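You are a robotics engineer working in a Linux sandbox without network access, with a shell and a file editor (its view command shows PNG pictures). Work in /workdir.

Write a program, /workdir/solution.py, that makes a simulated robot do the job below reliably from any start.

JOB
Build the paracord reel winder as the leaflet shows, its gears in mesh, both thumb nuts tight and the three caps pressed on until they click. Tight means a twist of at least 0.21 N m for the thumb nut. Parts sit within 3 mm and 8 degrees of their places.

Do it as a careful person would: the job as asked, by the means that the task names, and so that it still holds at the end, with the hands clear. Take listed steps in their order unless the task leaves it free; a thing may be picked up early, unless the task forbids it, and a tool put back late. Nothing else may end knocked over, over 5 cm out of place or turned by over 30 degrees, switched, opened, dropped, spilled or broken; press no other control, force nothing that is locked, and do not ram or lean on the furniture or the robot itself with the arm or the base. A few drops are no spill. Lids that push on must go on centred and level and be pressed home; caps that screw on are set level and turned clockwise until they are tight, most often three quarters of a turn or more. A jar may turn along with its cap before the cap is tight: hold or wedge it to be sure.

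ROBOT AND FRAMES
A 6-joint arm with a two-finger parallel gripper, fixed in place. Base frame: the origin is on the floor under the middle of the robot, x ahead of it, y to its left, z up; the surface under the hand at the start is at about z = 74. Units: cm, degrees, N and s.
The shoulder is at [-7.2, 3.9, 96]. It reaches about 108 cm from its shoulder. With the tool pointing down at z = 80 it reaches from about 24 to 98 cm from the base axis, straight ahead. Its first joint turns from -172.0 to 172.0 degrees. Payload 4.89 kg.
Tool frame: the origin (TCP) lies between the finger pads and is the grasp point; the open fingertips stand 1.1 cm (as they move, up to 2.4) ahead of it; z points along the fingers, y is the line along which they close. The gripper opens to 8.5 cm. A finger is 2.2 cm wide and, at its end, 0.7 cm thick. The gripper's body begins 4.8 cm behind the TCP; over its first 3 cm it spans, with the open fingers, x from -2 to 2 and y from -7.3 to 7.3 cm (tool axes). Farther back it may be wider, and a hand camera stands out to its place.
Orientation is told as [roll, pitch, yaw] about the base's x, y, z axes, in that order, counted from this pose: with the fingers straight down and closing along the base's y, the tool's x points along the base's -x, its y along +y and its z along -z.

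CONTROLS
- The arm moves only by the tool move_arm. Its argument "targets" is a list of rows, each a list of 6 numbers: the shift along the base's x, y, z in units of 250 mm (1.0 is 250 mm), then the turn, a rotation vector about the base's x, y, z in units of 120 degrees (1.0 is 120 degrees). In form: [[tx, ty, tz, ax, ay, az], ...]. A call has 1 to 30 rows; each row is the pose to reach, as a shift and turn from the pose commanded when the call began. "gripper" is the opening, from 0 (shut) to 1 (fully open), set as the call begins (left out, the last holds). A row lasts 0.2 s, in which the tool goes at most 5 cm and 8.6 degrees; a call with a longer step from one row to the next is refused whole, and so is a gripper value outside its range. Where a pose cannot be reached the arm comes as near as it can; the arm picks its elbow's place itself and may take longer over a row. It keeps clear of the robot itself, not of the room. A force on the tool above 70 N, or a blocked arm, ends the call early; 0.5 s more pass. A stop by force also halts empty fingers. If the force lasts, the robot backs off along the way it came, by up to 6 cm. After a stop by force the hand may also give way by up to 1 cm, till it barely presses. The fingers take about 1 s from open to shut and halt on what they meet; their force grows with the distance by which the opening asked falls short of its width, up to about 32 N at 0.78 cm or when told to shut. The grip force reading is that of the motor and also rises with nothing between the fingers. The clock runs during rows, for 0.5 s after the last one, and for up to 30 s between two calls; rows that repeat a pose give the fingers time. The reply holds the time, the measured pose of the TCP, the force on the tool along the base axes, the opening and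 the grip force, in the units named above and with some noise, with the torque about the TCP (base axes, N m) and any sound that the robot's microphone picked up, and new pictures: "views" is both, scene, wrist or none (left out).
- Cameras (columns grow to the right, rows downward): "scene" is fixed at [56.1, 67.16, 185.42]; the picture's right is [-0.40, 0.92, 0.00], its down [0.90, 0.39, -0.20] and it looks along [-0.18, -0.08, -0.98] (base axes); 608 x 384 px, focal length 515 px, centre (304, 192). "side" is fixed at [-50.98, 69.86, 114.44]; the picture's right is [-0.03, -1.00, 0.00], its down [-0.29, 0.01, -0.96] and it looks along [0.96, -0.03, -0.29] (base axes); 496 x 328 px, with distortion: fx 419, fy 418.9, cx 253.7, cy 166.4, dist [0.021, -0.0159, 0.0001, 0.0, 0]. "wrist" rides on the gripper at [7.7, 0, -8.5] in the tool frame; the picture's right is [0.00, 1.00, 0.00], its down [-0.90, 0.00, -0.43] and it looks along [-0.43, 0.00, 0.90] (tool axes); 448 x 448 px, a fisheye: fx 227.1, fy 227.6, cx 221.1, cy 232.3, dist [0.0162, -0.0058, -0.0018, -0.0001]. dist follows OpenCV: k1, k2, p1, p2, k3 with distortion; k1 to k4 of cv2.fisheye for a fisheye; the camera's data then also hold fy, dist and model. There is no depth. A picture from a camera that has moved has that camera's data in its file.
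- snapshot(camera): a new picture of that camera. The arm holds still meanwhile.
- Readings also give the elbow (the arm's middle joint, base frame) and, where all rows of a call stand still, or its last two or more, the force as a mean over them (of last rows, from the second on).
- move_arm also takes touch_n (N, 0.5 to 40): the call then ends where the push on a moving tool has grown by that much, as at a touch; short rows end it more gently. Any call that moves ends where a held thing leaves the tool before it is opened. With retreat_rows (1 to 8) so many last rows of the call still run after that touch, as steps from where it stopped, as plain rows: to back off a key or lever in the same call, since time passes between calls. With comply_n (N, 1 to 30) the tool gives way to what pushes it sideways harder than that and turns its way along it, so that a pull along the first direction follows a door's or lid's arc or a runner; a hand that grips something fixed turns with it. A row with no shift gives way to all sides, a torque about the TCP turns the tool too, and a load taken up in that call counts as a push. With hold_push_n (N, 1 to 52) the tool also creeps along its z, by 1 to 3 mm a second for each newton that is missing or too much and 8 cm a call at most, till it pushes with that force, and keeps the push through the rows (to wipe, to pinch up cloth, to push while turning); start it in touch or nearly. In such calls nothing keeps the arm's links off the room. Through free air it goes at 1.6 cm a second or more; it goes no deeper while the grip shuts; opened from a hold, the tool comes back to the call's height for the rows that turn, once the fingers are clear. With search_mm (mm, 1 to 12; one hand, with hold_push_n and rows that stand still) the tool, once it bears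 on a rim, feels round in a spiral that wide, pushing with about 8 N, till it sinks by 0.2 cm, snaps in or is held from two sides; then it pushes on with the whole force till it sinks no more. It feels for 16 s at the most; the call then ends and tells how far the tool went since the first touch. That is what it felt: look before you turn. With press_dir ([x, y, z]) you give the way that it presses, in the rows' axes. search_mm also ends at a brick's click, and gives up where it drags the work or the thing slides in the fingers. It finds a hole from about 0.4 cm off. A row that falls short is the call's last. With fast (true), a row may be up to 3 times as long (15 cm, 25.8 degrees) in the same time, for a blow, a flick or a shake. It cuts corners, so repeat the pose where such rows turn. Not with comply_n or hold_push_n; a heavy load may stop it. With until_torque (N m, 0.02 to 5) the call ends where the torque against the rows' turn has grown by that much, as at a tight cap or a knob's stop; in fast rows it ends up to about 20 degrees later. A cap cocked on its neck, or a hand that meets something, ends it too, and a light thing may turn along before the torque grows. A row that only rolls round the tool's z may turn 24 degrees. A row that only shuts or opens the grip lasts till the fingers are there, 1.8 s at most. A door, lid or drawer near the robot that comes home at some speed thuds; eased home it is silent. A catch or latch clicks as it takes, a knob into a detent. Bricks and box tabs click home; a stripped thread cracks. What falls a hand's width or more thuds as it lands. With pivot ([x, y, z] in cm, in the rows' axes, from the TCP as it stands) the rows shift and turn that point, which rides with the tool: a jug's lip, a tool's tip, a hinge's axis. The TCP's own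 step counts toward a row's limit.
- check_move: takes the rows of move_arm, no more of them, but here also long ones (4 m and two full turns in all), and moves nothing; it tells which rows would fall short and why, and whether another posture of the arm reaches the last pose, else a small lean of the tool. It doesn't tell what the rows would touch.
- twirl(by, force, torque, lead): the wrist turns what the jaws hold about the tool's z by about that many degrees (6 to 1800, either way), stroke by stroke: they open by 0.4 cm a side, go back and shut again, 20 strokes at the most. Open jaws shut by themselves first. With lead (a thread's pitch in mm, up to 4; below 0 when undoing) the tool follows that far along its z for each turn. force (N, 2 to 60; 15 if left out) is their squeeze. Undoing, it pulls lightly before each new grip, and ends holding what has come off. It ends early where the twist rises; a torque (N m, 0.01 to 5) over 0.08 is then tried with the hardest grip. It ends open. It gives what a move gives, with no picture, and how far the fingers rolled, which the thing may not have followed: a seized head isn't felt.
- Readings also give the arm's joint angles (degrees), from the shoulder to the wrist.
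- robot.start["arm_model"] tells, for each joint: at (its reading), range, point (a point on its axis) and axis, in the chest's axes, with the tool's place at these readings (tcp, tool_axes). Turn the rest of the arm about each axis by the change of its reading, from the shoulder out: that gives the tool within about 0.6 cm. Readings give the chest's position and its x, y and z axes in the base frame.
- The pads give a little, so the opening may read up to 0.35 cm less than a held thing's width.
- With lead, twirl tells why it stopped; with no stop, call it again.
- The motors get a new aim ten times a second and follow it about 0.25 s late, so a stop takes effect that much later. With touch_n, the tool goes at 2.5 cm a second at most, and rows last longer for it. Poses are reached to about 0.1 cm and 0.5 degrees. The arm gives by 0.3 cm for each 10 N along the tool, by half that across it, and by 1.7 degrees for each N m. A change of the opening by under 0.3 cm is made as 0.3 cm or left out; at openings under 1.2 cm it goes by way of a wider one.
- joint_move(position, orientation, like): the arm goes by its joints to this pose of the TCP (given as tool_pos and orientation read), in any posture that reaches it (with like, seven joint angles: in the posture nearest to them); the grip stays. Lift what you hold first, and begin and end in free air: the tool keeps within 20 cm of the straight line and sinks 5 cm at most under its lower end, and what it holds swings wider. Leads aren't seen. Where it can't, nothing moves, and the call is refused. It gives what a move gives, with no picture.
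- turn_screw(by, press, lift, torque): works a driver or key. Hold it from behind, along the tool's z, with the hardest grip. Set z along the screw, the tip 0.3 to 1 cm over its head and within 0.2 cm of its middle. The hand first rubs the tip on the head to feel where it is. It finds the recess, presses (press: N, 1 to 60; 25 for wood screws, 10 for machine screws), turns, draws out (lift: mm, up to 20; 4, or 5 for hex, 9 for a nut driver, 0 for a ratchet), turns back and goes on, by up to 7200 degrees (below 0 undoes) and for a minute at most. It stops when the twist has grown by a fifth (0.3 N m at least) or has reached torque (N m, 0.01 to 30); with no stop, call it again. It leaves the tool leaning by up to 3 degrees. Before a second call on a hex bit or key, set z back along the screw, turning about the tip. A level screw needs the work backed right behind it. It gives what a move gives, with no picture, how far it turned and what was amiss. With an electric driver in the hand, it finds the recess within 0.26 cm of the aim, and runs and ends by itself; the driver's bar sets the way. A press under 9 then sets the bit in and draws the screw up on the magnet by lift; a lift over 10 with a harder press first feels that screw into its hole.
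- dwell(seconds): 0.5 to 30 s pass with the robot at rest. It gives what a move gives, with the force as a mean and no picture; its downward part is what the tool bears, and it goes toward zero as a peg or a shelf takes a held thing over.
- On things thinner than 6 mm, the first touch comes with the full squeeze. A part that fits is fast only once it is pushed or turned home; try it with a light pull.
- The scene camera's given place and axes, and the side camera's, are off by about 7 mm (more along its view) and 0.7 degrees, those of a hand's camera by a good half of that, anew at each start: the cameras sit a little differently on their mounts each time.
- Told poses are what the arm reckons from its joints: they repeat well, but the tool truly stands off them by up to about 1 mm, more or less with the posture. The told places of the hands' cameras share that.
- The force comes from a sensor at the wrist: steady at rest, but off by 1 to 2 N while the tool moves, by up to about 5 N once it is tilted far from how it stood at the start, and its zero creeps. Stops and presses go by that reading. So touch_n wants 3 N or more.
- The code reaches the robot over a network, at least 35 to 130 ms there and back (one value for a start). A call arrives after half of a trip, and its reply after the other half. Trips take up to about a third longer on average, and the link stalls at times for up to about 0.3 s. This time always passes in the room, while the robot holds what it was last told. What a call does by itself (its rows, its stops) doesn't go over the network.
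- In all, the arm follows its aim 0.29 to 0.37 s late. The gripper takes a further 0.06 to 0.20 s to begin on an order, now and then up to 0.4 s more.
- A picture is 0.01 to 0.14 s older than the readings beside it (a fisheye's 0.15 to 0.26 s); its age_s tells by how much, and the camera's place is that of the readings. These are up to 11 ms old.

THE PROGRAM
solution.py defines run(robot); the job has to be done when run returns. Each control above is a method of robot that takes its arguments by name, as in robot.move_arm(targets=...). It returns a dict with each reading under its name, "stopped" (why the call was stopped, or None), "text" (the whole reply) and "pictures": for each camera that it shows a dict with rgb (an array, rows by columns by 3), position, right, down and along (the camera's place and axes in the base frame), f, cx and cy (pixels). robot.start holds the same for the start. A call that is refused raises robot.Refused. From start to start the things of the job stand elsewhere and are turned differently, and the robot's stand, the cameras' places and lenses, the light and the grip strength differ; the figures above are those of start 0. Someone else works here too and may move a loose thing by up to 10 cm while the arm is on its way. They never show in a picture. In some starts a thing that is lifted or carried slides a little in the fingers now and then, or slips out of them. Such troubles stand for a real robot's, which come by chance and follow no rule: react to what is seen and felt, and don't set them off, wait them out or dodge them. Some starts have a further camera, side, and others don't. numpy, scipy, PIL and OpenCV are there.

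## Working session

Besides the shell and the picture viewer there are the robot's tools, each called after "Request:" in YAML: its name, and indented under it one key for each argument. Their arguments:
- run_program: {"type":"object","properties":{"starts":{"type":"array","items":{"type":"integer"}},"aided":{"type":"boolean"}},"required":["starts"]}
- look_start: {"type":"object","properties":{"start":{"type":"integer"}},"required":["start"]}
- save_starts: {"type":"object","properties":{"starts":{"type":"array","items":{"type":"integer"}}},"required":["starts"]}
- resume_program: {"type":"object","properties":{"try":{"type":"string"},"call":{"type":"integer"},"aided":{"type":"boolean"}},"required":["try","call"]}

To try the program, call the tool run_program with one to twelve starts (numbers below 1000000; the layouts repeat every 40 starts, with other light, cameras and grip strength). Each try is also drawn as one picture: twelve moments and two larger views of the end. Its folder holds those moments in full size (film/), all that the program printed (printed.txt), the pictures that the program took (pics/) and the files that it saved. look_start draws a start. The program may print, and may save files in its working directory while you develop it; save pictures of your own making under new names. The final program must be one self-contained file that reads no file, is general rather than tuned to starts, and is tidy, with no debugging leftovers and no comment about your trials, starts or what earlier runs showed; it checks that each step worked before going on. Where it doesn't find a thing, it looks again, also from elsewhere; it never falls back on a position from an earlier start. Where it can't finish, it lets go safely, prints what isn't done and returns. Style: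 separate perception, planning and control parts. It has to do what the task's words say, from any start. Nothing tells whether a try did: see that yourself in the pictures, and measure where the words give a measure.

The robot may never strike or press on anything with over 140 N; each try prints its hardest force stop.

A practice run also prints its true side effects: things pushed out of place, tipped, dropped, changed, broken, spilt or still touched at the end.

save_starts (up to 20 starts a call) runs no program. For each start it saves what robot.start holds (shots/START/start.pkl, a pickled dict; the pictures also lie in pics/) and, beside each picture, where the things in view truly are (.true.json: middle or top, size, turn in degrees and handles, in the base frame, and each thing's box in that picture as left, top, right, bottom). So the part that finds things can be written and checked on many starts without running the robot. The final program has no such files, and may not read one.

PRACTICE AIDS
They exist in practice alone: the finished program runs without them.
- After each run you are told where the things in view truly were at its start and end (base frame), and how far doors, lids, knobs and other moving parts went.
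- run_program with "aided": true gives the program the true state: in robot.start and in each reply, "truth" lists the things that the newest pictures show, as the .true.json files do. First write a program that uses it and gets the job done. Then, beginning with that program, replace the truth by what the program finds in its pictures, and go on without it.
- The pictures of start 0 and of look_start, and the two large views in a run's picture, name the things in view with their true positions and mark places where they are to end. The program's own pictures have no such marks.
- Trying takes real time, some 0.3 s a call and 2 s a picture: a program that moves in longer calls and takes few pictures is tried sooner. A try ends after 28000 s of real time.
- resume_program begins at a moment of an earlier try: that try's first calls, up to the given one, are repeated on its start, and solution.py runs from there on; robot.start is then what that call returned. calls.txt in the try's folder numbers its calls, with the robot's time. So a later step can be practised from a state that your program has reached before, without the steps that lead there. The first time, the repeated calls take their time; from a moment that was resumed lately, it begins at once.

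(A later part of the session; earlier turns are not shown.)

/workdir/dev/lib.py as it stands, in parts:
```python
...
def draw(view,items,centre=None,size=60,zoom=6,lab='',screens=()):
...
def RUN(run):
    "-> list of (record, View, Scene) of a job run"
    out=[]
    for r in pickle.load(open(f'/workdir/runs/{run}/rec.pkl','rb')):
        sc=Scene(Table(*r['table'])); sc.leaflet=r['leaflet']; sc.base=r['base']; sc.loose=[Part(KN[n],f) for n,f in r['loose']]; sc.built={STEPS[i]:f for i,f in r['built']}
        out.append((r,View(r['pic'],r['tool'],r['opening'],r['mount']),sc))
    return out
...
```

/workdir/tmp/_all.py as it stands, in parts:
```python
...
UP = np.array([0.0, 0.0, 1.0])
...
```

```bash
cd /workdir && cat src/50_planning.py src/55_grasps.py
```

```text
# ----------------------------------------------------------------------------------------------
# Planning: what the arm reaches, and what is in its way
# ----------------------------------------------------------------------------------------------

WALL_GAPS = (1.5, 0.0, 15.0)     # room beside the table: right, behind, left
ROLL_LIMIT = 168.0
LOWER_HALF = np.array([(0, 0, -1)] + [heading(yaw) * c - UP * s for yaw in range(0, 360, 45)
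                                      for c, s in ((1, 0), (0.71, 0.71))])


def posture(tool):
    """The last joint's angle and balls (centre, radius) round the arm; None if out of reach."""
    axis = tool[:3, 2]
    wrist = tool[:3, 3] - TOOL_LENGTH * axis
    swing = bearing(wrist - SHOULDER) - math.degrees(math.asin(WRIST_ASIDE / max(gap(wrist, SHOULDER), 14.0)))
    ahead, left = heading(swing), heading(swing + 90)
    back = np.cross(left, axis)
    back /= np.linalg.norm(back)
    knuckle = wrist + WRIST_LINK * back
    forearm_end = knuckle - WRIST_ASIDE * left
    span = np.linalg.norm(forearm_end - SHOULDER)
    if not 22.0 < span < UPPER_ARM + FOREARM - 0.9:
        return None
    rise = math.asin((forearm_end - SHOULDER)[2] / span)
    rise += math.acos((UPPER_ARM ** 2 + span ** 2 - FOREARM ** 2) / (2 * UPPER_ARM * span))
    elbow = SHOULDER + UPPER_ARM * (ahead * math.cos(rise) + UP * math.sin(rise))
    links = ((elbow, elbow + 15 * left, 6.5), (elbow, forearm_end, 4.5), (forearm_end - 1.8 * left, knuckle, 4.5),
             (knuckle + 2 * back, wrist, 4.5), (wrist - 2 * axis, wrist + 10 * axis, 4.5))
    balls = np.array([(*centre, radius) for start, end, radius in links for centre in np.linspace(start, end, 5)])
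    roll = math.degrees(math.atan2(np.cross(back, tool[:3, 0]) @ axis, back @ tool[:3, 0]))
    return roll, balls


class Relief:
    """A height map of the table with the leaflet and these (shape, pose) things on it.

    It is kept in copies that are widened by growing margins.  A thing given as `snug` is widened
    by the smallest margin only.
    """

    CELL, MARGINS, RIM = 0.2, (0.25, 0.6, 1.3), 4.0

    def __init__(self, table, leaflet, things, snug=None):
        self.table, self.to_table = table, inverse(table.frame)
        size = np.ceil(2 * (table.half + self.RIM) / self.CELL).astype(int)
        self.maps = [np.full(size[::-1], table.z, np.float32)]
        if leaflet is None:
            self.maps[0] += LEAFLET_LENGTH
        else:
            cells = grid(*(np.arange(count) * self.CELL - half - self.RIM for count, half in zip(size, table.half)))
            x, y, _ = np.moveaxis(carry(inverse(leaflet) @ table.frame, cells), -1, 0)
            lean = math.radians(LEAFLET_LEAN)
            rise = np.clip((y + 0.25) / math.tan(lean), 0.0, LEAFLET_LENGTH * math.cos(lean))
            self.maps[0] += rise * (np.abs(x) < LEAFLET_WIDTH / 2 + 0.4)
        for shape, frame in things:
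            self._add(shape, frame)
        self.maps = [cv2.dilate(self.maps[0], cv2.getStructuringElement(
            cv2.MORPH_ELLIPSE, (2 * round(margin / self.CELL) + 1,) * 2)) for margin in self.MARGINS]
        if snug:
            self._add(*snug)

    def _cells(self, points):
        return (carry(self.to_table, points)[..., :2] + self.table.half + self.RIM) / self.CELL

    def _raise(self, corners):
        outline = cv2.convexHull(np.round(self._cells(corners)).astype(np.int32))
        mask = cv2.fillConvexPoly(np.zeros(self.maps[0].shape, np.uint8), outline, 1) > 0
        for heights in self.maps:
            heights[mask] = np.maximum(heights[mask], corners[:, 2].max())

    def _add(self, shape, frame):
        for corners in shape.solids():
            self._raise(carry(frame, corners))

    def heights(self, points, level):
        columns, rows = np.round(self._cells(points)).astype(int).T
        inside = (columns >= 0) & (rows >= 0) & (columns < self.maps[0].shape[1]) & (rows < self.maps[0].shape[0])
        heights = np.full(len(points), self.table.z)
        heights[inside] = self.maps[level][rows[inside], columns[inside]]
        return heights

    def wall_room(self, points):
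        x, y, _ = carry(self.to_table, points).T
        (length, depth), (right, behind, left) = self.table.half, WALL_GAPS
        return np.minimum(np.minimum(length + right - x, depth + behind - y), length + left + x)

    def arm_room(self, tool, opening):
        """How far arm and hand stay off the walls and the arm off things; negative where it cannot take this pose."""
        arm = posture(tool)
        if arm is None or abs(arm[0]) > ROLL_LIMIT:
            return -100.0
        centres, radii = arm[1][:, :3], arm[1][:, 3]
        hand = carry(tool, gripper_points(round(opening, 1))[::7])
        room = min((self.wall_room(centres) - radii).min(), self.wall_room(hand).min())
        for level, margin, left in ((2, 1.5, 1.5), (1, 0.6, 0.5), (0, 0.2, -100.0)):
            if self.lift_needed((centres[:, None] + (radii[:, None, None] + margin) * LOWER_HALF).reshape(-1, 3), level) < 0:
                break
            room = min(room, left)
        return room

    def lift_needed(self, points, level):
        """How far these points have to rise to be above everything."""
        return (self.heights(points, level) - points[:, 2]).max()

    def crowding(self, tool, opening):
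        """A cost for how close this pose comes to things and walls; None where it touches them."""
        room = self.arm_room(tool, opening)
        points = carry(tool, gripper_points(round(opening, 1)))
        if room < 0 or self.lift_needed(points, 0) > -0.1:
            return None
        close = [cost for level, cost in ((1, 2.0), (2, 0.7)) if self.lift_needed(points, level) > -0.1]
        return sum(close) + 0.8 * max(0.0, 3.0 - room) + max(0.0, abs(posture(tool)[0]) - 140) / 20


def blend(start, goal, turn):
    """Poses in small steps from start to goal, with the tool turning by `turn` about the vertical."""
    yaw, lean = yaw_of(start), lean_of(start)
    count = 1 + int(max(gap(start[:3, 3], goal[:3, 3]) / 2.0, abs(turn) / 7.0, abs(lean_of(goal) - lean) / 5.0))
    between = [pose(start[:3, 3] + share * (goal[:3, 3] - start[:3, 3]),
                    tool_axes(yaw + share * turn, lean + share * (lean_of(goal) - lean)))
               for share in np.arange(1, count) / count]
    return [start, *between, goal]


def arch(relief, poses, points, level, lowest):
    """The same way, rising no earlier and staying up no longer than these points of the hand need."""
    needed = []
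    for tool in poses:
        placed = carry(tool, points)
        needed.append(tool[2, 3] + max(relief.lift_needed(placed, level) + 1.0 + 0.5 * level, lowest - placed[:, 2].min()))
    needed = np.pad(needed, 1, "edge")
    needed = np.r_[poses[0][2, 3], np.maximum(np.maximum(needed[:-2], needed[2:]), needed[1:-1]), poses[-1][2, 3]]
    heights = np.minimum(np.maximum.accumulate(needed), np.maximum.accumulate(needed[::-1])[::-1])
    return [shifted(tool, (z - tool[2, 3]) * UP) for tool, z in zip([poses[0], *poses, poses[-1]], heights)]


def plan_route(relief, start, goal, opening, load=None, lowest=0.0):
    """A way for the tool over everything; load: points of a held part in the tool frame."""
    points = gripper_points(round(opening, 1))
    if load is not None:
        points = np.vstack([points, load])
    hub = carry(relief.table.frame, (0, 6 - relief.table.half[1], 0))
    hub[2] = min(start[2, 3], goal[2, 3])
    middle = (start[:3, 3] + goal[:3, 3]) / 2
    least_room = min(2.0, relief.arm_room(start, opening), relief.arm_room(goal, opening)) - 0.3
    for level, via in itertools.product((2, 1, 0), (None, middle, (middle + hub) / 2, hub)):
        stops = [start, goal] if via is None else [start, pose(via, start[:3, :3]), pose(via, goal[:3, :3]), goal]
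        for long_way in (False, True):
            turn = wrap(yaw_of(goal) - yaw_of(start))
            turn -= math.copysign(360, turn) * long_way
            turns = [turn] if via is None else [0.0, turn, 0.0]
            poses = [tool for leg in zip(stops, stops[1:], turns) for tool in blend(*leg)]
            route = arch(relief, poses, points, level, relief.table.z + lowest)
            if all(relief.arm_room(tool, opening) >= max(least_room, -10.0) for tool in route[1:]):
                return route
    return None


def plan_look(relief, tool, target, distance, lowest, screens=(), yaw=None, lean=0.0):
    """A pose near this one from which the hand camera looks down at the target."""
    options = []
    for trial_yaw, trial_lean, aside in itertools.product(range(0, 360, 15), (-35, -20, -10, 0, 10, 20, 35), (10, -10, 28)):
        axes = tool_axes(trial_yaw, trial_lean)
        eye = target - distance * tool_axes(trial_yaw, trial_lean + aside)[:, 2]
        turn = abs(wrap(trial_yaw - (yaw_of(tool) if yaw is None else yaw)))
        cost = abs(trial_lean + aside - lean) / 10 + abs(aside - 10) / 15 + abs(trial_lean) / 40 + turn / (90 if yaw is None else 15)
        options.append((cost, pose(eye - axes @ CAMERA_IN_TOOL, axes), eye))
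    for _, look, eye in sorted(options, key=lambda option: option[0]):
        look = shifted(look, max(0.0, relief.table.z + lowest - look[2, 3]) * UP)
        hidden = any(shape.hides(carry(inverse(frame), eye), carry(inverse(frame), target), 0.0) for shape, frame in screens)
        if not hidden and relief.crowding(shifted(look, -2.0 * UP), FULL_OPENING) is not None \
                and relief.arm_room(look, FULL_OPENING) > 3.0:
            return look
    return None
# ----------------------------------------------------------------------------------------------
# Planning: how to take a part and set it in its place
# ----------------------------------------------------------------------------------------------

MOST_LEAN = 65
HEADROOM = 7.0       # free height that a grasp needs above it, for looking and lifting


@dataclass
class Transfer:
    """One way to move a part: the tool's pose and opening round it, its pose where it is let go, and the opening there."""
    cost: float
    grasp: np.ndarray
    opening: float
    goal: np.ndarray
    release: float


def relief_of(scene, without=None, snug=None):
    return Relief(scene.table, scene.leaflet, scene.things(without), snug)


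@functools.cache
def grip_on(kind, tips, yaw, lean):
    """The tool's pose in the part's frame, with the lowest corner of the fingertips at this height."""
    axes, angle = tool_axes(yaw, lean), math.radians(lean)
    aside = float(np.clip(1.5 * math.tan(angle), -0.7, 0.7))
    height = tips + (FINGER_HALF_WIDTH - abs(aside)) * abs(math.sin(angle))
    return pose(height * UP - axes @ (aside, 0.0, finger_reach(kind.width)), axes)


def closes_freely(kind, grip):
    """Whether the fingers, closing on a part, miss what sticks out from it."""
    points = carry(grip, np.vstack([gripper_points(round(kind.width + play, 1)) for play in (0.0, 0.5)]))
    return not any(np.all((points > np.subtract(low, 0.12)) & (points < np.add(high, 0.12)), 1).any() for low, high in kind.spurs)


def stand_cost(relief, tool, opening, headroom):
    """The cost of coming down to this pose from above; infinite where that cannot be done."""
    cost = relief.crowding(tool, opening)
    if cost is None or relief.arm_room(shifted(tool, headroom * UP), opening) < 0:
        return math.inf
    return cost


def plan_transfer(scene, part, goals, rise, fineness):
    """The best way to bring a loose part to one of the goals, (cost, pose) pairs, coming down by `rise`.

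    A goal counts in all the turns in which the part is the same.  Angles are tried in steps of `fineness`.
    """
    kind, best = part.kind, Transfer(math.inf, None, 0.0, None, 0.0)
    at_part = relief_of(scene, part, (kind.lying, part.frame))
    at_goals = [relief_of(scene, part, (kind.shape, goal)) for _, goal in goals]
    yaws = (0, 180) if kind is PLATE else range(0, 360, fineness)
    leans = sorted(range(-MOST_LEAN + MOST_LEAN % fineness, MOST_LEAN + 1, fineness), key=abs)

    @functools.cache
    def setting(index, tips, yaw, lean):
        tool = goals[index][1] @ grip_on(kind, tips, yaw, lean)
        return min((goals[index][0] + stand_cost(at_goals[index], tool, kind.width + play, rise), kind.width + play)
                   for play in ((1.0, 2.0) if kind is GUIDE else (1.0,)))

    for lean, (rank, tips), (play, tight) in itertools.product(leans, enumerate(kind.tips), ((2.0, 0.0), (1.0, 1.0))):
        for yaw in yaws:
            taking, grip = abs(lean) / 8 + 0.4 * rank + tight, grip_on(kind, tips, yaw, lean)
            if taking < best.cost:
                taking += stand_cost(at_part, part.frame @ grip, kind.width + play, HEADROOM)
            if taking >= best.cost or not closes_freely(kind, grip):
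                continue
            for index, turn in itertools.product(range(len(goals)), range(0, 360, kind.period or fineness)):
                goal = goals[index][1] @ upright(0, 0, 0, turn)
                cost = taking + abs(wrap(yaw_of(goal) - yaw_of(part.frame))) / 600
                if cost < best.cost:
                    extra, release = setting(index, tips, (yaw + turn) % 360, lean)
                    if cost + extra < best.cost:
                        best = Transfer(cost + extra, part.frame @ grip, kind.width + play, goal, release)
    return best if best.cost < math.inf else None


def plan_fitting(scene, part, step):
    """The best way to bring a part to its seat; a bush may be let slide down the end of its shaft."""
    seat = scene.base @ step.seat
    goals = [(0.5 * drop, shifted(seat, drop * UP)) for drop in ((0.0, 1.0, 2.7) if step.kind is BUSH else (0.0,))]
    rise = step.entry + 2.0 - step.z
    return plan_transfer(scene, part, goals, rise, 10) or plan_transfer(scene, part, goals, rise, 5)


def plan_sightings(scene, tool, opening, wide):
    """Poses at and beside this one from which to look at the base, past a held part that may be wide."""
    relief = relief_of(scene)
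    beside = [shifted(tool, side * scene.base[:3, 1] + UP) for side in (-7.0, 7.0)]
    beside = sorted((look for look in beside if relief.arm_room(look, opening) > 1.0), key=lambda look: gap(look[:3, 3], SHOULDER))
    return beside if wide else [tool] + beside


def free_spots(scene, part):
    """The places on the table with the most room round them, as poses for this part."""
    cells = scene.table.cells(2.0, 8.0).reshape(-1, 3)
    relief = relief_of(scene, part)
    taken = scene.table.cells(1.0).reshape(-1, 3)
    taken = taken[relief.heights(taken, 1) > scene.table.z + 0.1]
    room = np.array([np.linalg.norm(taken - cell, axis=1).min() for cell in cells])
    merit, spots = np.minimum(room, 9.0) - 0.05 * np.linalg.norm(cells - scene.base[:3, 3], axis=1), []
    for index in np.argsort(-merit):
        spot = pose(cells[index])
        if room[index] > part.kind.radius + 1.5 and all(gap(cells[index], other[:3, 3]) > 8 for other in spots) \
                and relief.arm_room(spot @ grip_on(part.kind, 2.0, 0, 0), 5.0) > 3.0:
            spots.append(spot)
    return spots[:3]


def plan_staging(scene, part):
    """A way to move a part to a free place, from where it can be taken in a better way."""
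    goals = [(0.3 * rank, spot @ upright(0, 0, 0, yaw_of(part.frame) + turn)) for rank, spot in enumerate(free_spots(scene, part))
             for turn in (range(0, 360, 90) if part.kind is CRANK else (0,))]
    return plan_transfer(scene, part, goals, HEADROOM, 5) if goals and not part.kind.rest else None


def plan_twirl(scene, step):
    """The upright grip on a nut from which the hand has the most room for a quarter turn back."""
    seat = scene.base @ step.seat
    relief = relief_of(scene, step)
    costs = [stand_cost(relief, seat @ grip_on(NUT, NUT.tips[0], yaw, 0), NUT.width + 1.0, 5.0) for yaw in range(0, 360, 5)]
    swept = [np.roll(costs, 1 - index)[:21] for index in range(len(costs))]
    index = int(np.argmin([cost.max() + cost.mean() for cost in swept]))
    return grip_on(NUT, NUT.tips[0], 5 * index, 0) if np.isfinite(swept[index].max()) else None


def plan_press(scene, point):
    """The pose in which the shut fingertips, upright, rest on this point."""
    relief = relief_of(scene)
    tools = [pose(point + finger_reach(0.0) * UP, tool_axes(yaw)) for yaw in range(0, 360, 10)]
    costs = [stand_cost(relief, shifted(tool, 0.4 * UP), 0.0, 4.0) for tool in tools]
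    return tools[int(np.argmin(costs))] if min(costs) < math.inf else None
```

```bash
cd /workdir && cat src/60_control.py src/70_job.py
```

```text
# ----------------------------------------------------------------------------------------------
# Control: moving the arm
# ----------------------------------------------------------------------------------------------

STROKE = 90


class Trouble(Exception):
    """Something did not go as planned."""


def steps_between(start, goal, stride, swing=8.0):
    """Poses from start (left out) to goal, at most `stride` cm and `swing` degrees apart."""
    shift, turn = goal[:3, 3] - start[:3, 3], rotation_vector(goal[:3, :3] @ start[:3, :3].T)
    count = max(1, math.ceil(np.linalg.norm(shift) / stride), math.ceil(np.linalg.norm(turn) / swing))
    return [turned(shifted(start, shift * share), turn * share) for share in np.arange(1, count + 1) / count]


class Arm:
    """The robot's arm, moved by poses of the tool, with its latest readings."""

    def __init__(self, robot):
        self.robot = robot
        self.mount = np.zeros(6)
        self.heard = ""
        self.free_push = 0.0
        self._read(robot.start)
        self.aim = self.tool

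    def _read(self, reply):
        self.reply = reply
        self.tool = pose(reply["tool_pos"], Rotation.from_euler("xyz", reply["orientation"], degrees=True).as_matrix() @ TOOL_DOWN)
        self.opening = min(max(reply["grip_width"], 0.0), FULL_OPENING)
        self.push = reply.get("mean force", reply["force"])[2] - self.free_push
        self.twist = reply["wrist_torque"][2]
        self.stopped = reply["stopped"]
        self.heard += f" {reply.get('heard', '')}"

    def _call(self, poses, **options):
        """One call through these poses.  Rows count from the aim, which the readings keep in check."""
        rows = [np.r_[(tool[:3, 3] - self.aim[:3, 3]) / 25.0, rotation_vector(tool[:3, :3] @ self.aim[:3, :3].T) / 120.0].tolist()
                for tool in poses]
        self._read(self.robot.move_arm(targets=rows, **options))
        shift = self.tool[:3, 3] - poses[-1][:3, 3]
        turn = rotation_vector(self.tool[:3, :3] @ poses[-1][:3, :3].T)
        yielded = self.stopped or "hold_push_n" in options or "comply_n" in options
        if yielded or np.linalg.norm(shift[:2]) > 0.3 or np.linalg.norm(turn) > 1.5:
            self.aim = shifted(self.tool, -0.03 * max(0.0, self.push - 2.0) * UP)
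        elif abs(self.push) < 2.5:
            self.aim = turned(shifted(poses[-1], 0.3 * shift), 0.3 * turn)
        else:
            self.aim = poses[-1]

    def follow(self, route, stride=4.5, settle=1, views="none", **options):
        """Goes through these poses; tells whether it got to the end without a stop."""
        poses = [self.aim]
        for tool in route:
            if not np.allclose(tool, poses[-1], atol=0.01):
                poses += steps_between(poses[-1], tool, stride)
        poses = poses[1:] + poses[-1:] * max(settle, len(poses) == 1)
        while poses:
            count = 1
            while count < min(len(poses), 30) and np.trace(poses[count][:3, :3] @ self.aim[:3, :3].T) > -0.9:
                count += 1
            batch, poses = poses[:count], poses[count:]
            self._call(batch, views="none" if poses else views, **options)
            if self.stopped:
                return False
        return True

    def tare(self):
        """Takes the present force reading as that of a hand in free air."""
        self.free_push += self.push
        self.push = 0.0

    def rise(self, height, stride=1.0, **options):
        return self.follow([shifted(self.aim, height * UP)], stride, **options)

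    def sink(self, depth, force, stride=0.2, **options):
        """Goes slowly down; tells whether it got there without a push of this force."""
        return self.follow([shifted(self.aim, -depth * UP)], stride, 2, touch_n=force, **options)

    def bear_down(self, force, poses, **options):
        """Pushes straight down with this force through these poses."""
        self._call(poses, hold_push_n=max(1.0, force + self.free_push), press_dir=[0, 0, -1], views="none", **options)

    def give_way(self):
        """Pushes down and lets a chamfer lead the held part in."""
        self.bear_down(8.0, [self.aim] * 8, comply_n=1.5)

    def feel_round(self):
        """Feels in a spiral for the hole."""
        self.bear_down(8.0, [self.aim] * 10, search_mm=3.0)

    def wiggle(self, about, angle):
        """Turns to and fro about the upright through a point, with a light push."""
        shares = np.sin(np.linspace(0.0, 2 * math.pi, 29))
        self.bear_down(5.0, [turned(self.aim, (0, 0, angle * share), about) for share in shares])

    def stroke(self, end, opening, torque, swing=22.5):
        """Turns back open, then clockwise to the end pose with the fingers shut; tells whether the twist rose to `torque`."""
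        start = turned(end, (0, 0, STROKE))
        self._call([self.aim] + steps_between(self.aim, start, 1.0, 22.5) + [start], gripper=opening / FULL_OPENING, views="none")
        self._call([self.aim] + steps_between(start, end, 1.0, swing), gripper=0.0, until_torque=torque, views="none")
        return "torque" in (self.stopped or "")

    def grip(self, opening, views="none"):
        self._call([self.aim] * 2, gripper=min(1.0, opening / FULL_OPENING), views=views)

    def view(self):
        """The hand camera's picture from the latest call, or a new one."""
        if "wrist" not in self.reply["pictures"]:
            self._call([self.aim], views="wrist")
        return View(self.reply["pictures"]["wrist"], self.tool, self.opening, self.mount)

    def scene_view(self):
        return View(self.robot.snapshot(camera="scene")["pictures"]["scene"])
# ----------------------------------------------------------------------------------------------
# The job
# ----------------------------------------------------------------------------------------------

SURVEY_SPOTS = ((33, -16), (33, 10), (11, -3), (11, -18), (-11, -18), (-11, -3), (-33, 10), (-33, -16))
BASE_LOOKS = ((-7, 0, 20), (0, 45, 0), (7, 90, 25), (7, 180, 20), (0, 135, 0), (-7, 90, -5))    # x, yaw, lean
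CARRY_HEIGHT, SEARCH_HEIGHT = 5.5, 10.5
TIGHT, THREAD_PITCH, NUT_START = 0.21, 0.125, 6.36


class Builder:
    """Takes the leaflet's steps one by one."""

    def __init__(self, robot):
        self.arm = Arm(robot)
        self.scene = None
        self.part = None     # the part in the hand
        self.held = None     # its pose in the tool frame

    # Getting about

    def go(self, goal, opening=None, views="none", lowest=CARRY_HEIGHT):
        """Moves the hand over everything to this pose."""
        arm, options, load = self.arm, {}, None
        if self.part:
            load = carry(self.held, np.vstack([self.part.kind.shape.edges[::3, :3], *self.part.kind.shape.solids()]))
        route = plan_route(relief_of(self.scene), arm.aim, goal, max(arm.opening, opening or 0.0), load, lowest)
        if route is None:
            raise Trouble("no way for the arm")
        if opening is not None:
            arm.follow(route[:2])
            route, options = route[2:], {"gripper": min(1.0, opening / FULL_OPENING)}
        if not arm.follow(route, settle=2, views=views, **options):
            raise Trouble(f"the arm was stopped: {arm.stopped}")
        arm.tare()

    def look_at(self, target, distance, lowest=14.0, **wishes):
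        """A view of this point from above, or none if the arm cannot get there."""
        screens = self.scene.screens()[:1] if self.scene.leaflet is not None else ()
        look = plan_look(relief_of(self.scene), self.arm.aim, target, distance, lowest, screens, **wishes)
        if look is None:
            return []
        self.go(look, None if self.part else FULL_OPENING, "wrist", SEARCH_HEIGHT)
        return [self.arm.view()]

    # Finding things

    def survey(self):
        view = View(self.arm.reply["pictures"]["scene"])
        scene = self.scene = Scene(find_table([view], view.on_level(view.centre, TABLE_HEIGHT)))
        views = [view for x in (-12, 12) for view in self.look_at(carry(scene.table.frame, (x, 0, 0)), 48, 35, lean=20)]
        scene.leaflet = refine_leaflet(find_leaflet(views, scene.table), views)
        views += self.look_over_table()
        views += self.locate_base(views)
        for view in views:
            view.remount(self.arm.mount)
        scene.table = refine_table(scene.table, views)
        scene.leaflet = refine_leaflet(scene.leaflet, views)
        find_parts([step.kind for step in STEPS], views[2:], scene, scene.table.frame[:3, 3], np.linalg.norm(scene.table.half))

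    def look_over_table(self):
        return [view for x, y in SURVEY_SPOTS for view in self.look_at(carry(self.scene.table.frame, (x, y, 0)), 27)]

    def locate_base(self, views):
        scene = self.scene
        scene.base = find_base(views, scene)
        along = yaw_of(scene.table.frame) + wrap(yaw_of(scene.base) - yaw_of(scene.table.frame), 180)
        views = [view for x, yaw, lean in BASE_LOOKS
                 for view in self.look_at(carry(scene.base, (x, 0, BASE_TOP)), 22, 15, yaw=along + yaw, lean=lean)]
        self.arm.mount, scene.base, support = calibrate(views, scene.base)
        return views

    def search(self, kind, near, views=()):
        """Looks for one more part of this kind, round this point first."""
        scene, views, known = self.scene, list(views), len(self.scene.loose)
        for aside in (None, (0, 0, 0), (6, -4, 0), (-6, -4, 0)):
            if aside:
                views += self.look_at(near + scene.table.frame[:3, :3] @ aside, 26)
            find_parts([kind], views, scene, near, 15.0 + kind.radius)
            if len(scene.loose) > known:
                return
        find_parts([kind], self.look_over_table(), scene, scene.table.frame[:3, 3], np.linalg.norm(scene.table.half))
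        if len(scene.loose) == known:
            raise Trouble(f"a {kind.name} is not to be found")

    def review(self, view):
        """Finds again whatever has been moved; tells whether all that the view shows was in its place."""
        moved = [part for part in self.scene.loose if has_moved(part, view, self.scene)]
        for part in moved:
            self.scene.loose.remove(part)
            self.search(part.kind, part.position, [view])
        return not moved

    # Taking a part

    def choose(self, step):
        """The part for this step, the way to move it, and whether that way leads to its seat."""
        parts = [part for part in self.scene.loose if part.kind is step.kind]
        if not parts:
            self.search(step.kind, self.scene.base[:3, 3])
            return self.choose(step)
        for direct in (True, False):
            plans = [(plan_fitting(self.scene, part, step) if direct else plan_staging(self.scene, part), part) for part in parts]
            plans = [(plan, part) for plan, part in plans if plan]
            if plans:
                return *min(plans, key=lambda option: option[0].cost), direct
        raise Trouble(f"the hand cannot get at the {step.kind.name}")

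    def aim_at(self, part, plan):
        """Looks at the part from over its grasp; tells whether the plan still holds."""
        self.go(shifted(plan.grasp, HEADROOM * UP), plan.opening, "wrist")
        view = self.arm.view()
        if not self.review(view):
            return False
        frame, score = fit_part(part.kind, part.frame, [view], self.scene, self.scene.screens(part), 0.3)
        if frame is None:
            return True
        plan.grasp, before, part.frame = frame @ inverse(part.frame) @ plan.grasp, part.position, frame
        return gap(before, part.position) < 0.4

    def take(self, part, plan):
        arm = self.arm
        arm.follow([shifted(plan.grasp, (HEADROOM - 1.0) * UP)])
        if not arm.follow([plan.grasp], 0.5, 2, touch_n=10):
            arm.rise(HEADROOM)
            raise Trouble(f"the fingers met something beside the {part.kind.name}")
        arm.grip(0.0, "wrist")
        if not -0.45 < arm.opening - part.kind.width < 0.3:
            arm.grip(plan.opening)
            arm.rise(HEADROOM)
            raise Trouble(f"the fingers did not close on the {part.kind.name}")
        self.scene.loose.remove(part)
        self.part, (self.held, _) = part, fit_held(part.kind, inverse(arm.tool) @ part.frame, arm.view())
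        if part.kind is PLATE:
            self.scene.rests.append((on_sticks(Shape()), part.frame))
        arm.rise(2.0, 0.7)

    # Setting it in its place

    def foot(self):
        """Where the held part's foot is."""
        return (self.arm.tool @ self.held)[:3, 3]

    def let_go(self, opening, views="none"):
        if self.arm.push > 3.0:
            self.arm.rise(0.03 * self.arm.push)
        self.arm.grip(opening)
        self.part = None
        self.arm.rise(HEADROOM, 1.5, settle=2, views=views)

    def hover(self, step, goal):
        """Brings the part over its seat; returns its goal there as the hand camera sees it."""
        scene, on_base = self.scene, inverse(self.scene.base) @ goal
        over = shifted(goal, (step.entry + 1.5 - on_base[2, 3]) * UP)
        for tool in plan_sightings(scene, over @ inverse(self.held), self.arm.opening, step.kind is PLATE):
            self.go(tool, views="wrist")
            view = self.arm.view()
            self.held, _ = fit_held(step.kind, self.held, view)
            screens = scene.screens()
            base = refit_base(view, scene, screens[:1] + screens[2:] + [(step.kind.shape, view.tool @ self.held)])
            if base is not None:
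                scene.base = shifted(base, (scene.table.z - base[2, 3]) * UP)
                self.go(shifted(base @ on_base, (step.entry + 1.5 - on_base[2, 3]) * UP) @ inverse(self.held))
                return base @ on_base
        raise Trouble("the base is not where it was")

    def lower(self, step, goal):
        """Lowers the part from over its seat until it is there; tells whether it got there."""
        arm, kind = self.arm, step.kind
        height = (inverse(self.scene.base) @ goal)[2, 3]
        end = goal[2, 3] + {NUT: NUT_START - step.z, CAP: 0.3}.get(kind, 0.0)
        arm.follow([shifted(goal, (step.entry + 0.3 - height) * UP) @ inverse(self.held)], 0.6, 2)
        for remedy in ("give way", "feel round", "give way", "feel round", None):
            arm.sink(self.foot()[2] - end + 0.15, 10.0)
            left = self.foot()[2] - end
            if left < 0.2:
                return True
            if remedy and kind.period and self.foot()[2] < self.scene.table.z + step.entry - 0.6:
                arm.wiggle(self.foot(), 1.5 if kind is PLATE else 12.0)
            elif remedy == "give way":
                arm.give_way()
            elif remedy:
                arm.feel_round()
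        return False

    def press(self, point, force):
        """Presses on a point with the shut fingertips; returns how far above it they stopped."""
        tool = plan_press(self.scene, point)
        if tool is None:
            raise Trouble("no room to press")
        self.go(shifted(tool, 1.6 * UP), 0.0)
        self.arm.sink(1.6 + 0.03 * force + 0.3, force, 0.15)
        proud = self.arm.tool[2, 3] - tool[2, 3]
        self.arm.rise(2.0)
        return proud

    def seat_plate(self):
        for _ in range(2):
            if max(self.press(carry(self.scene.base, (x, 0, 5.6)), 15.0) for x in (-10.3, 6.4)) < 0.2:
                return
        raise Trouble("the bridge plate does not lie flat")

    def screw_down(self, step):
        arm, grip = self.arm, plan_twirl(self.scene, step)
        if grip is None:
            raise Trouble("no room to turn the thumb nut")
        seat, opening = self.scene.base @ step.seat, NUT.width + 0.9
        self.go(shifted(seat @ grip, 2.0 * UP), opening)
        arm.sink(2.0, 10.0, 0.4)
        tight = any(arm.stroke(seat @ grip, opening, TIGHT + 0.02) for _ in range(32))
        arm.stroke(seat @ grip, opening, 0.33, 4.0)
        arm.grip(opening)
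        arm.rise(3.0)
        if self.press(carry(seat, NUT.height * UP), 8.0) > 0.2:
            raise Trouble("the thumb nut does not go down")
        if not tight:
            raise Trouble("the thumb nut does not get tight")

    def fit(self, step):
        arm, scene = self.arm, self.scene
        while True:
            plan, part, direct = self.choose(step)
            if not self.aim_at(part, plan):
                continue
            self.take(part, plan)
            if direct:
                break
            self.go(shifted(plan.goal, 1.0 * UP) @ inverse(self.held))
            arm.sink(1.2, 6.0)
            part.frame = shifted(arm.tool @ self.held, (scene.table.z - self.foot()[2]) * UP)
            scene.loose.append(part)
            self.let_go(plan.release)
        arm.heard = ""
        if not self.lower(step, self.hover(step, plan.goal)):
            raise Trouble(f"the {step.kind.name} does not go into its place")
        if step.kind is CAP and "snap" not in arm.heard:
            arm.sink(0.8, 16.0, 0.1)
        self.let_go(plan.release, "wrist")
        scene.built[step] = step.seat
        self.confirm(step)
        if step.kind is PLATE:
            self.seat_plate()
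        if step.kind is NUT:
            self.screw_down(step)
        if step.kind is CAP and "snap" not in arm.heard:
            self.press(carry(scene.base @ step.seat, CAP.height * UP), 32.0)

    def confirm(self, step):
        view, frame = self.arm.view(), self.scene.base @ step.seat
        screens = self.scene.screens(step)
        values, support = align(step.kind.shape, [view], lambda values, _: slide(frame, values),
                                (0.2, 0.2, 3.0 if step.kind.period else 1e-3), screens=screens)
        return values, support, edge_scores(step.kind.shape, slide(frame, values), [view], screens)[0]

    def recover(self):
        arm = self.arm
        if self.part:
            near = self.foot()
            arm.grip(0.0, "wrist")
            arm.view()
            if arm.opening > self.part.kind.width - 0.5:
                raise Trouble("stuck with a part")
            part, self.part = self.part, None
            self.search(part.kind, near * (1, 1, 0) + self.scene.table.z * UP)


def run(robot):
    builder = Builder(robot)
    builder.survey()
    for step in STEPS:
        for attempt in range(4):
            try:
                builder.fit(step)
                break
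            except Trouble as trouble:
                if step in builder.scene.built or attempt == 3 or "not to be found" in str(trouble):
                    raise
                builder.recover()
```

```bash
cd /workdir && cat dev/dbg.py dev/lib.py dev/sub.py dev/lg.sh dev/ex13.py build.sh
```

```text
import pickle, time, traceback
np.set_printoptions(precision=2,suppress=True,linewidth=200)
LOG=open('log.txt','w'); REC=[]; STATE={}
def log(*a): print(*a,file=LOG,flush=True)
def short(r):
    if isinstance(r,np.ndarray) and r.shape==(4,4): return '%s/%.1f'%(r[:3,3],yaw_of(r))
    if isinstance(r,float): return '%.2f'%r
    if isinstance(r,(tuple,list)): return '('+','.join(short(x) for x in r[:4])+')'
    if isinstance(r,Part): return r.kind.name+short(r.frame)
    if isinstance(r,Kind): return r.name
    if isinstance(r,Step): return '%s@%.1f'%(r.kind.name,r.x)
    if isinstance(r,Transfer): return 'T[c%.1f lean%.0f yaw%.0f o%.1f]'%(r.cost,lean_of(r.grasp),yaw_of(r.grasp),r.opening)
    if isinstance(r,(View,Scene,Shape)): return '_'
    return str(r)
def spy(owner,name,args=True):
    f=owner[name] if isinstance(owner,dict) else getattr(owner,name)
    def g(*a,**k):
        b=STATE.get('b'); shown=a if isinstance(owner,dict) else a[1:]
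        try: r=f(*a,**k)
        except Trouble as e: log('  !',name,e); raise
        A=b.arm; extra=''
        if not isinstance(owner,dict):
            extra='t%.0f #%d F%.1f w%.2f %s'%(A.reply['time_s'],STATE.get('n',0),A.push,A.opening,'S' if A.stopped else '')
            if b.part: extra+=' foot%s'%carry(inverse(b.scene.base),b.foot())
        log('  ',name,short(shown) if args else '','->',short(r),extra); return r
    if isinstance(owner,dict): owner[name]=g
    else: setattr(owner,name,g)
for n in ('sink','give_way','feel_round','wiggle'): spy(Arm,n)
for n in [n for n,f in vars(Builder).items() if callable(f) and n[0]!='_' and n not in('go','look_at','foot','look_over_table','review','locate_base')]: spy(Builder,n,n in('fit','search'))
for n in ('fit_held','refit_base'): spy(globals(),n,False)
_init=Builder.__init__
def init(s,r): STATE['b']=s; _init(s,r)
Builder.__init__=init
_view=Arm.view
def view(s):
    v=_view(s); b=STATE['b']; sc=b.scene
    REC.append(dict(pic=dict(s.reply['pictures']['wrist']),tool=s.tool,opening=s.opening,mount=s.mount,truth=s.reply.get('truth'),caller=traceback.extract_stack()[-2].name,n=STATE.get('n',0),
        held=b.held,part=b.part and b.part.kind.name,table=(sc.table.frame,sc.table.half),leaflet=sc.leaflet,base=sc.base,loose=[(p.kind.name,p.frame) for p in sc.loose],built=[(STEPS.index(k),f) for k,f in sc.built.items()],rests=[(s.drums,s.blocks,f) for s,f in sc.rests]))
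    if b.part and s.reply.get('truth'):
        k=b.part.kind; fr=s.tool@b.held; c=carry(fr,(-1.53*(k is CRANK),0,k.height/2))
        T=[t for t in s.reply['truth'] if k.name in t['name']]
        if T:
            t=min(T,key=lambda t:np.linalg.norm(t['centre']-c)); log('    truth-held',(t['centre']-c)@tool_axes(yaw_of(s.tool)),'%.0f'%wrap(t['yaw']-yaw_of(fr),k.period or 1),t.get('size'),t.get('tilt',''))
    return v
Arm.view=view
class Count:
    def __init__(s,r): s.r=r; s.start=r.start; s.Refused=r.Refused
    def __getattr__(s,n):
        def f(**k):
            STATE['n']=STATE.get('n',0)+1; r=getattr(s.r,n)(**k)
            if r.get('heard'): log('   heard',r['heard'],'#%d'%STATE['n'])
            if r.get('stopped') and 'as much as was asked' not in r['stopped']: log('   STOP',r['stopped'][:150],'#%d'%STATE['n'])
            if r.get('grip_force',0)>15 and 'gf' not in STATE: STATE['gf']=r['grip_force']
            if r.get('stops so far')!=STATE.get('stops') and 'tool_pos' in r: STATE['stops']=r.get('stops so far'); log('   STOPS',STATE['stops'],r.get('hardest press of base, trunk or arm so far'))
            return r
        return f
_run=run
def run(robot):
    t0=time.time()
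    try: _run(Count(robot))
    except Exception: log(traceback.format_exc()); print(traceback.format_exc().splitlines()[-1][:200])
    b=STATE['b']; print('grip',STATE.get('gf'),'built',len(b.scene.built) if b.scene else None,'sim %.0f real %.0f calls %d'%(b.arm.reply['time_s'],time.time()-t0,STATE['n']))
    pickle.dump(REC,open('rec.pkl','wb'))
import glob,json,pickle,sys,os
sys.path.insert(0,'/workdir/tmp')
from mont import mont
_src=''.join(open(f).read()+'\n\n' for f in sorted(glob.glob('/workdir/src/*.py')))
open('/workdir/tmp/_all.py','w').write(_src)
exec(compile(_src,'/workdir/tmp/_all.py','exec'))
np.set_printoptions(precision=3,suppress=True,linewidth=160)
CAM_IN_TOOL=pose([7.687,0,-8.4],np.array([[0,1,0],[-0.9028,0,-0.4301],[-0.4301,0,0.9028]]).T)
def V(png,mount=np.zeros(6),opening=8.5):
    p=json.load(open(png[:-4]+'.json')); p['rgb']=cv2.imread(png)[...,::-1]
    v=View(p,None,opening,mount)
    if 'wrist' in png: v.tool=v.told@inverse(CAM_IN_TOOL)
    return v
def draw(view,items,centre=None,size=60,zoom=6,lab='',screens=()):
    c=view.project(np.array(centre,float)) if centre is not None else view.centre
    x0,y0=c[0]-size,c[1]-size
    M=np.array([[zoom,0,-x0*zoom],[0,zoom,-y0*zoom]])
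    im=cv2.warpAffine(np.ascontiguousarray(view.rgb[...,::-1]),M,(int(2*size*zoom),)*2,flags=cv2.INTER_CUBIC)
    im=(255*(im/255.)**0.7).astype(np.uint8)
    for shape,fr in items:
        e=edges_in_view(shape,fr,view,screens)
        if len(e)==0: continue
        for p in view.project(carry(fr,e[:,:3])):
            cv2.circle(im,(int((p[0]-x0)*zoom*4),int((p[1]-y0)*zoom*4)),4,(0,255,0),-1,cv2.LINE_AA,2)
    cv2.putText(im,lab,(4,14),0,0.45,(0,255,255))
    return im
def REC(run):
    "-> scene view, truth dict list, [(tag, View)]"
    sc,tr,rec=pickle.load(open(f'/workdir/runs/{run}/rec.pkl','rb'))
    T={}
    for l in [tr]+[r[4] or [] for r in rec]:
        for t in l: T[(t['name'],tuple(t['centre']))]=t
    return View(sc),list(T.values()),[(r[0],View(r[1],r[2],r[3])) for r in rec]
def SITE(run):
    "calibrated survey: table, leaflet, base, views, truth"
    sc,T,vs=REC(run); W=[v for _,v in vs]; f=f'/workdir/runs/{run}/site.pkl'
    if not os.path.exists(f):
        table=find_table([sc],sc.on_level(sc.centre,74)); L=find_leaflet(W[:2],table); scr=[(leaflet_shape(),leaflet_sheet(L))]
        m,B,_=calibrate(W[10:],find_base(W[:10],table,scr))
        for v in W: v.remount(m)
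        table=refine_table(table,W[:10]); pickle.dump((table.frame,table.half,L,B,m),open(f,'wb'))
    fr,h,L,B,m=pickle.load(open(f,'rb'))
    for v in W: v.remount(m)
    return Table(fr,h),L,B,W,T
NAMES={'shaft bush':BUSH,'large gear':LARGE_GEAR,'middle gear':MIDDLE_GEAR,'small gear':SMALL_GEAR,'pillar':PILLAR,'bridge plate':PLATE,'crank':CRANK,'winder reel':REEL,'cord guide':GUIDE,'shaft cap':CAP,'thumb nut':NUT,'winder base':BASE}
def true_part(t):
    k=NAMES[t['name']]; fr=upright(*t['centre'][:2],74+k.rest,t['yaw'])
    return Part(k,fr@upright(1.53,0,0) if k is CRANK else fr)
KN={k.name:k for k in SEARCH_ORDER}
def RUN(run):
    "-> list of (record, View, Scene) of a job run"
    out=[]
    for r in pickle.load(open(f'/workdir/runs/{run}/rec.pkl','rb')):
        sc=Scene(Table(*r['table'])); sc.leaflet=r['leaflet']; sc.base=r['base']; sc.loose=[Part(KN[n],f) for n,f in r['loose']]; sc.built={STEPS[i]:f for i,f in r['built']}
        out.append((r,View(r['pic'],r['tool'],r['opening'],r['mount']),sc))
    return out
def TRUTH(run):
    "true parts at the start, from the aided records (first sighting of each)"
    T=[]
    for r in pickle.load(open(f'/workdir/runs/{run}/rec.pkl','rb')):
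        if r['caller']!='look_at': break
        for t in r['truth'] or []:
            if t['name'] in NAMES and not any(u['name']==t['name'] and gap(u['centre'],t['centre'])<1 for u in T): T.append(t)
    return [true_part(t) for t in T]
def SURVEY(run):
    "-> calibrated survey views, empty scene, parts found in the run"
    R=RUN(run); n=next(i for i,(r,_,_) in enumerate(R) if r['loose']); W=[v for _,v,_ in R[:n]]
    for v in W: v.remount(R[n][0]['mount'])
    sc=R[n][2]; found=sc.loose; sc.loose=[]; return W,sc,found
def sub(f,*pairs):
    f='/workdir/'+f; s=open(f).read()
    for a,b in zip(pairs[::2],pairs[1::2]):
        assert s.count(a)>=1,(f,a)
        s=s.replace(a,b)
    open(f,'w').write(s)
def between(f,a,b,new):
    f='/workdir/'+f; s=open(f).read(); i=s.index(a); j=s.index(b,i+1) if b else len(s)
    open(f,'w').write(s[:i]+new+s[j:])
#!/bin/bash
# lg.sh RUN [from-pattern]: short log
f=$(ls -d /workdir/runs/$1*|head -1)/log.txt
grep -v "^   \(choose\|let_go\|lower\|hover\|aim_at\|refit_base\) \|^    \|^  File\|^Traceback" $f | cut -c1-${W:-150} | sed -n "/${2:-.}/,\$p"
import random
def run(robot):
    b=Builder(Count(robot)); b.survey(); arm=b.arm; sc=b.scene; rnd=random.Random(int(arm.reply['tool_pos'][0]*100))
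    # picture latency
    out=[]
    for settle in (1,2,3):
        T=arm.aim; arm.rise(3); arm.follow([shifted(arm.aim,(0,-13.5,0))]); arm.follow([shifted(T,(0,0,3))],settle=settle,views='wrist'); p=arm.reply['pictures']['wrist']; t1=arm.tool
        arm._call([arm.aim]*3,views='wrist'); q=arm.reply['pictures']['wrist']
        g=[cv2.cvtColor(x['rgb'],cv2.COLOR_RGB2GRAY)[120:260,150:290].astype(np.float32) for x in (p,q)]
        out.append((settle,p.get('age_s'),np.round(cv2.phaseCorrelate(*g,cv2.createHanningWindow((140,140),cv2.CV_32F))[0],2),(arm.tool[:3,3]-t1[:3,3]).round(2))); arm.follow([T])
    log('latency',out)
    kinds=[CAP,NUT,BUSH,PILLAR,SMALL_GEAR,CRANK,CAP,MIDDLE_GEAR,NUT,LARGE_GEAR,REEL,BUSH,CAP,GUIDE]
    for k in kinds:
        try:
            parts=[p for p in sc.loose if p.kind is k and not getattr(p,'done',0)]
            part=parts[0]; rest=k.rest; k.rest=0; plan=plan_staging(sc,part); k.rest=rest
            if not plan or not b.aim_at(part,plan): continue
            b.take(part,plan)
            if k is GUIDE: sc.rests.append((on_holder(Shape()),part.frame))
            spot=plan.goal[:3,3]; h=6
            if k in (BUSH,NUT,CAP) and rnd.random()<0.3: spot=carry(sc.base,(rnd.choice((-10,-4.5,6,12.5)),rnd.choice((-2.5,2.5)),0)); h=12
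            yaw=yaw_of(arm.tool); T=pose(spot+(h+3+k.radius*.6+(5 if k is GUIDE else 0))*UP,tool_axes(bearing(spot),0)); b.go(T)
            arm.follow([pose(T[:3,3],tool_axes(yaw_of(T),rnd.choice((45,55,65))))]); arm.sink(2 if h==6 else 0,10,0.5); arm.grip(8.5); b.part=None; arm.rise(8); arm.follow([arm.aim],settle=10,views='wrist')
            tr=[t for t in arm.reply['truth'] if k.name in t['name']]
            c=min((np.array(t['centre']) for t in tr),key=lambda c:gap(c,spot)) if tr else spot
            if gap(c,spot)>25 or c[2]<70: c=spot
            c=c*(1,1,0)+74*UP; y0=bearing(c); n0=len(REC)
            for dy,ln in ((0,0),(0,30),(120,25),(-120,25)): b.look_at(c,22,13,yaw=y0+dy,lean=ln)
            for r in REC[n0:]: r['tag']=(k.name,c,n0)
            tr=[t for t in arm.reply['truth'] if k.name in t['name']]
            t=min(tr,key=lambda t:gap(t['centre'],c)) if tr else None; log('DROP',k.name,t and (t['centre'],t['tilt']))
            if t:
                blob=Kind('x',Shape().drum(k.radius+0.5+k.height/4,0,t['centre'][2]-74+k.radius),0,0); sc.rests.append((blob.shape,upright(*t['centre'][:2],74)))
        except Exception as e:
            log('ERR',k.name,repr(e)); arm.rise(6); arm.grip(8.5); b.part=None
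    pickle.dump(REC,open('rec.pkl','wb'))
#!/bin/bash
# build.sh [extra files]: concatenates the sources (and a dev file) into solution.py
cd /workdir; python3 - "$@" <<'PY'
import sys,glob
fs=sorted(glob.glob('src/*.py'))+sys.argv[1:]
open('solution.py','w').write('\n\n\n'.join(open(f).read().strip('\n') for f in fs)+'\n')
PY
python3 -c "import ast;ast.parse(open('/workdir/solution.py').read())"
```

```bash
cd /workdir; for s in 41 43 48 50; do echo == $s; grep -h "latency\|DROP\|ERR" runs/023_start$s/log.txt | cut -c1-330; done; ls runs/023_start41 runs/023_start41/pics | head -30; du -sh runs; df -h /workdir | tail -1
```

```text
== 41
latency [(1, 0.166, array([ 0.04, -0.2 ]), array([ 0.01, -0.02, -0.01])), (2, 0.182, array([ 0.4 , -0.08]), array([ 0.01, -0.01,  0.  ])), (3, 0.16, array([-0.03, -0.06]), array([0., 0., 0.]))]
DROP cap ([45.3, 34.6, 74.7], 0)
ERR thumb nut Trouble('the fingers did not close on the thumb nut')
DROP bush ([29.8, 89.8, 74.4], 180)
DROP pillar ([31.8, 77.7, 74.9], 90)
DROP small gear ([35.6, 71.2, 75.6], 106)
DROP cap ([42.0, 60.5, 76.1], 180)
DROP middle gear ([27.4, 64.4, 75.2], 0)
DROP thumb nut None
DROP large gear ([20.5, 80.3, 76.3], 0)
DROP reel ([70.2, 39.2, 76.0], 0)
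DROP bush ([14.1, 64.6, 74.9], 90)
DROP cap ([38.7, 48.9, 75.2], 90)
DROP cord guide ([52.6, 38.6, 74.6], 93)
== 43
latency [(1, 0.226, array([-0.3 , -0.04]), array([ 0.  , -0.01,  0.  ])), (2, 0.217, array([-0.1 , -0.03]), array([ 0.  , -0.01,  0.01])), (3, 0.209, array([ 0.09, -0.13]), array([ 0.  , -0.01,  0.  ]))]
DROP cap ([71.2, 16.1, 76.6], 90)
ERR thumb nut Trouble('no way for the arm')
ERR bush Trouble('no way for the arm')
ERR pillar Trouble('no way for the arm')
ERR small gear Trouble('no way for the arm')
ERR crank Trouble('no way for the arm')
ERR cap Trouble('no way for the arm')
ERR middle gear Trouble('no way for the arm')
ERR thumb nut Trouble('no way for the arm')
ERR large gear Trouble('no way for the arm')
ERR reel Trouble('no way for the arm')
ERR bush Trouble('no way for the arm')
ERR cap Trouble('no way for the arm')
ERR cord guide Trouble('no way for the arm')
== 48
latency [(1, 0.25, array([-0.41,  0.18]), array([0.  , 0.02, 0.  ])), (2, 0.231, array([ 0.34, -0.12]), array([ 0.  , -0.02,  0.01])), (3, 0.232, array([-0.3 , -0.15]), array([ 0.  , -0.01, -0.01]))]
DROP cap ([71.3, 44.3, 74.7], 0)
DROP thumb nut None
DROP bush ([81.0, 9.8, 76.3], 90)
DROP pillar ([59.3, -8.9, 74.9], 90)
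DROP small gear ([71.2, 38.1, 76.3], 0)
ERR crank Trouble('no way for the arm')
DROP cap ([75.8, 21.3, 76.1], 0)
ERR middle gear Trouble('no way for the arm')
DROP thumb nut None
DROP large gear ([70.5, -15.3, 76.3], 0)
ERR reel Trouble('no way for the arm')
DROP bush ([86.8, 48.9, 74.4], 0)
DROP cap ([79.2, 17.1, 76.1], 0)
DROP cord guide ([56.1, 46.5, 74.6], 93)
== 50
latency [(1, 0.233, array([ 0.47, -0.21]), array([ 0.02, -0.01,  0.01])), (2, 0.218, array([ 0.38, -0.07]), array([ 0.02, -0.01,  0.01])), (3, 0.222, array([0.31, 0.18]), array([0.01, 0.  , 0.01]))]
DROP cap ([54.3, 43.0, 76.1], 180)
DROP thumb nut None
ERR bush Trouble('the arm was stopped: stopped in row 13: the held thing left the tool; the commanded pose is now the measured one')
DROP pillar ([61.6, 34.1, 74.9], 90)
DROP small gear ([25.6, 89.9, 75.4], 111)
DROP crank ([22.6, 80.0, 76.0], 0)
ERR cap Trouble('the arm was stopped: stopped in row 3: the held thing left the tool; the commanded pose is now the measured one')
DROP middle gear ([23.9, 63.2, 75.2], 0)
DROP thumb nut None
DROP large gear ([39.5, 88.4, 76.3], 0)
DROP reel ([69.1, 44.2, 76.6], 10)
DROP bush ([64.2, 24.2, 74.4], 0)
DROP cap ([48.9, 59.6, 76.1], 180)
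DROP cord guide ([32.5, 74.1, 74.6], 93)
runs/023_start41:
calls.txt
film
film.png
log.txt
pics
printed.txt
rec.pkl
solution.py

runs/023_start41/pics:
000_scene.json
000_scene.png
000_side.json
000_side.png
000_wrist.json
000_wrist.png
002_wrist.json
002_wrist.png
005_wrist.json
005_wrist.png
008_wrist.json
008_wrist.png
010_wrist.json
010_wrist.png
013_wrist.json
013_wrist.png
016_wrist.json
016_wrist.png
018_wrist.json
1.5G	runs
/dev/vda        252G  3.0G   79G   4% /
```

```bash
cd /workdir && cat tmp/mont.py; cat > tmp/d1.py <<'E'
exec(open('dev/lib.py').read())
ims=[]
for run in ('023_start41','023_start48','023_start50'):
    R=RUN(run); seen=set()
    for r,v,sc in R:
        if 'tag' in r and r['tag'][2] not in seen:
            seen.add(r['tag'][2]); ims.append(draw(v,[],r['tag'][1]+UP,45,2.2,lab='%s %s %d'%(run[-2:],r['tag'][0],r['tag'][2])))
print(len(ims))
W=8; 
while len(ims)%W: ims.append(ims[0]*0)
cv2.imwrite('tmp/o.png',np.vstack([np.hstack(ims[i:i+W]) for i in range(0,len(ims),W)]))
E
OMP_NUM_THREADS=1 python3 tmp/d1.py
```

```text
import sys,cv2,numpy as np
def mont(files,cols,scale=1.0,out='tmp/m.png',labels=None):
    ims=[]
    for i,f in enumerate(files):
        im=cv2.imread(f) if isinstance(f,str) else f
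        if scale!=1: im=cv2.resize(im,None,fx=scale,fy=scale,interpolation=cv2.INTER_CUBIC if scale>1 else cv2.INTER_AREA)
        if labels: cv2.putText(im,str(labels[i]),(4,16),0,0.5,(0,255,255),1)
        ims.append(im)
    h=max(i.shape[0] for i in ims); w=max(i.shape[1] for i in ims)
    rows=(len(ims)+cols-1)//cols
    M=np.zeros((rows*h,cols*w,3),np.uint8)
    for i,im in enumerate(ims):
        r,c=divmod(i,cols); M[r*h:r*h+im.shape[0],c*w:c*w+im.shape[1]]=im
    cv2.imwrite(out,M)
35
```

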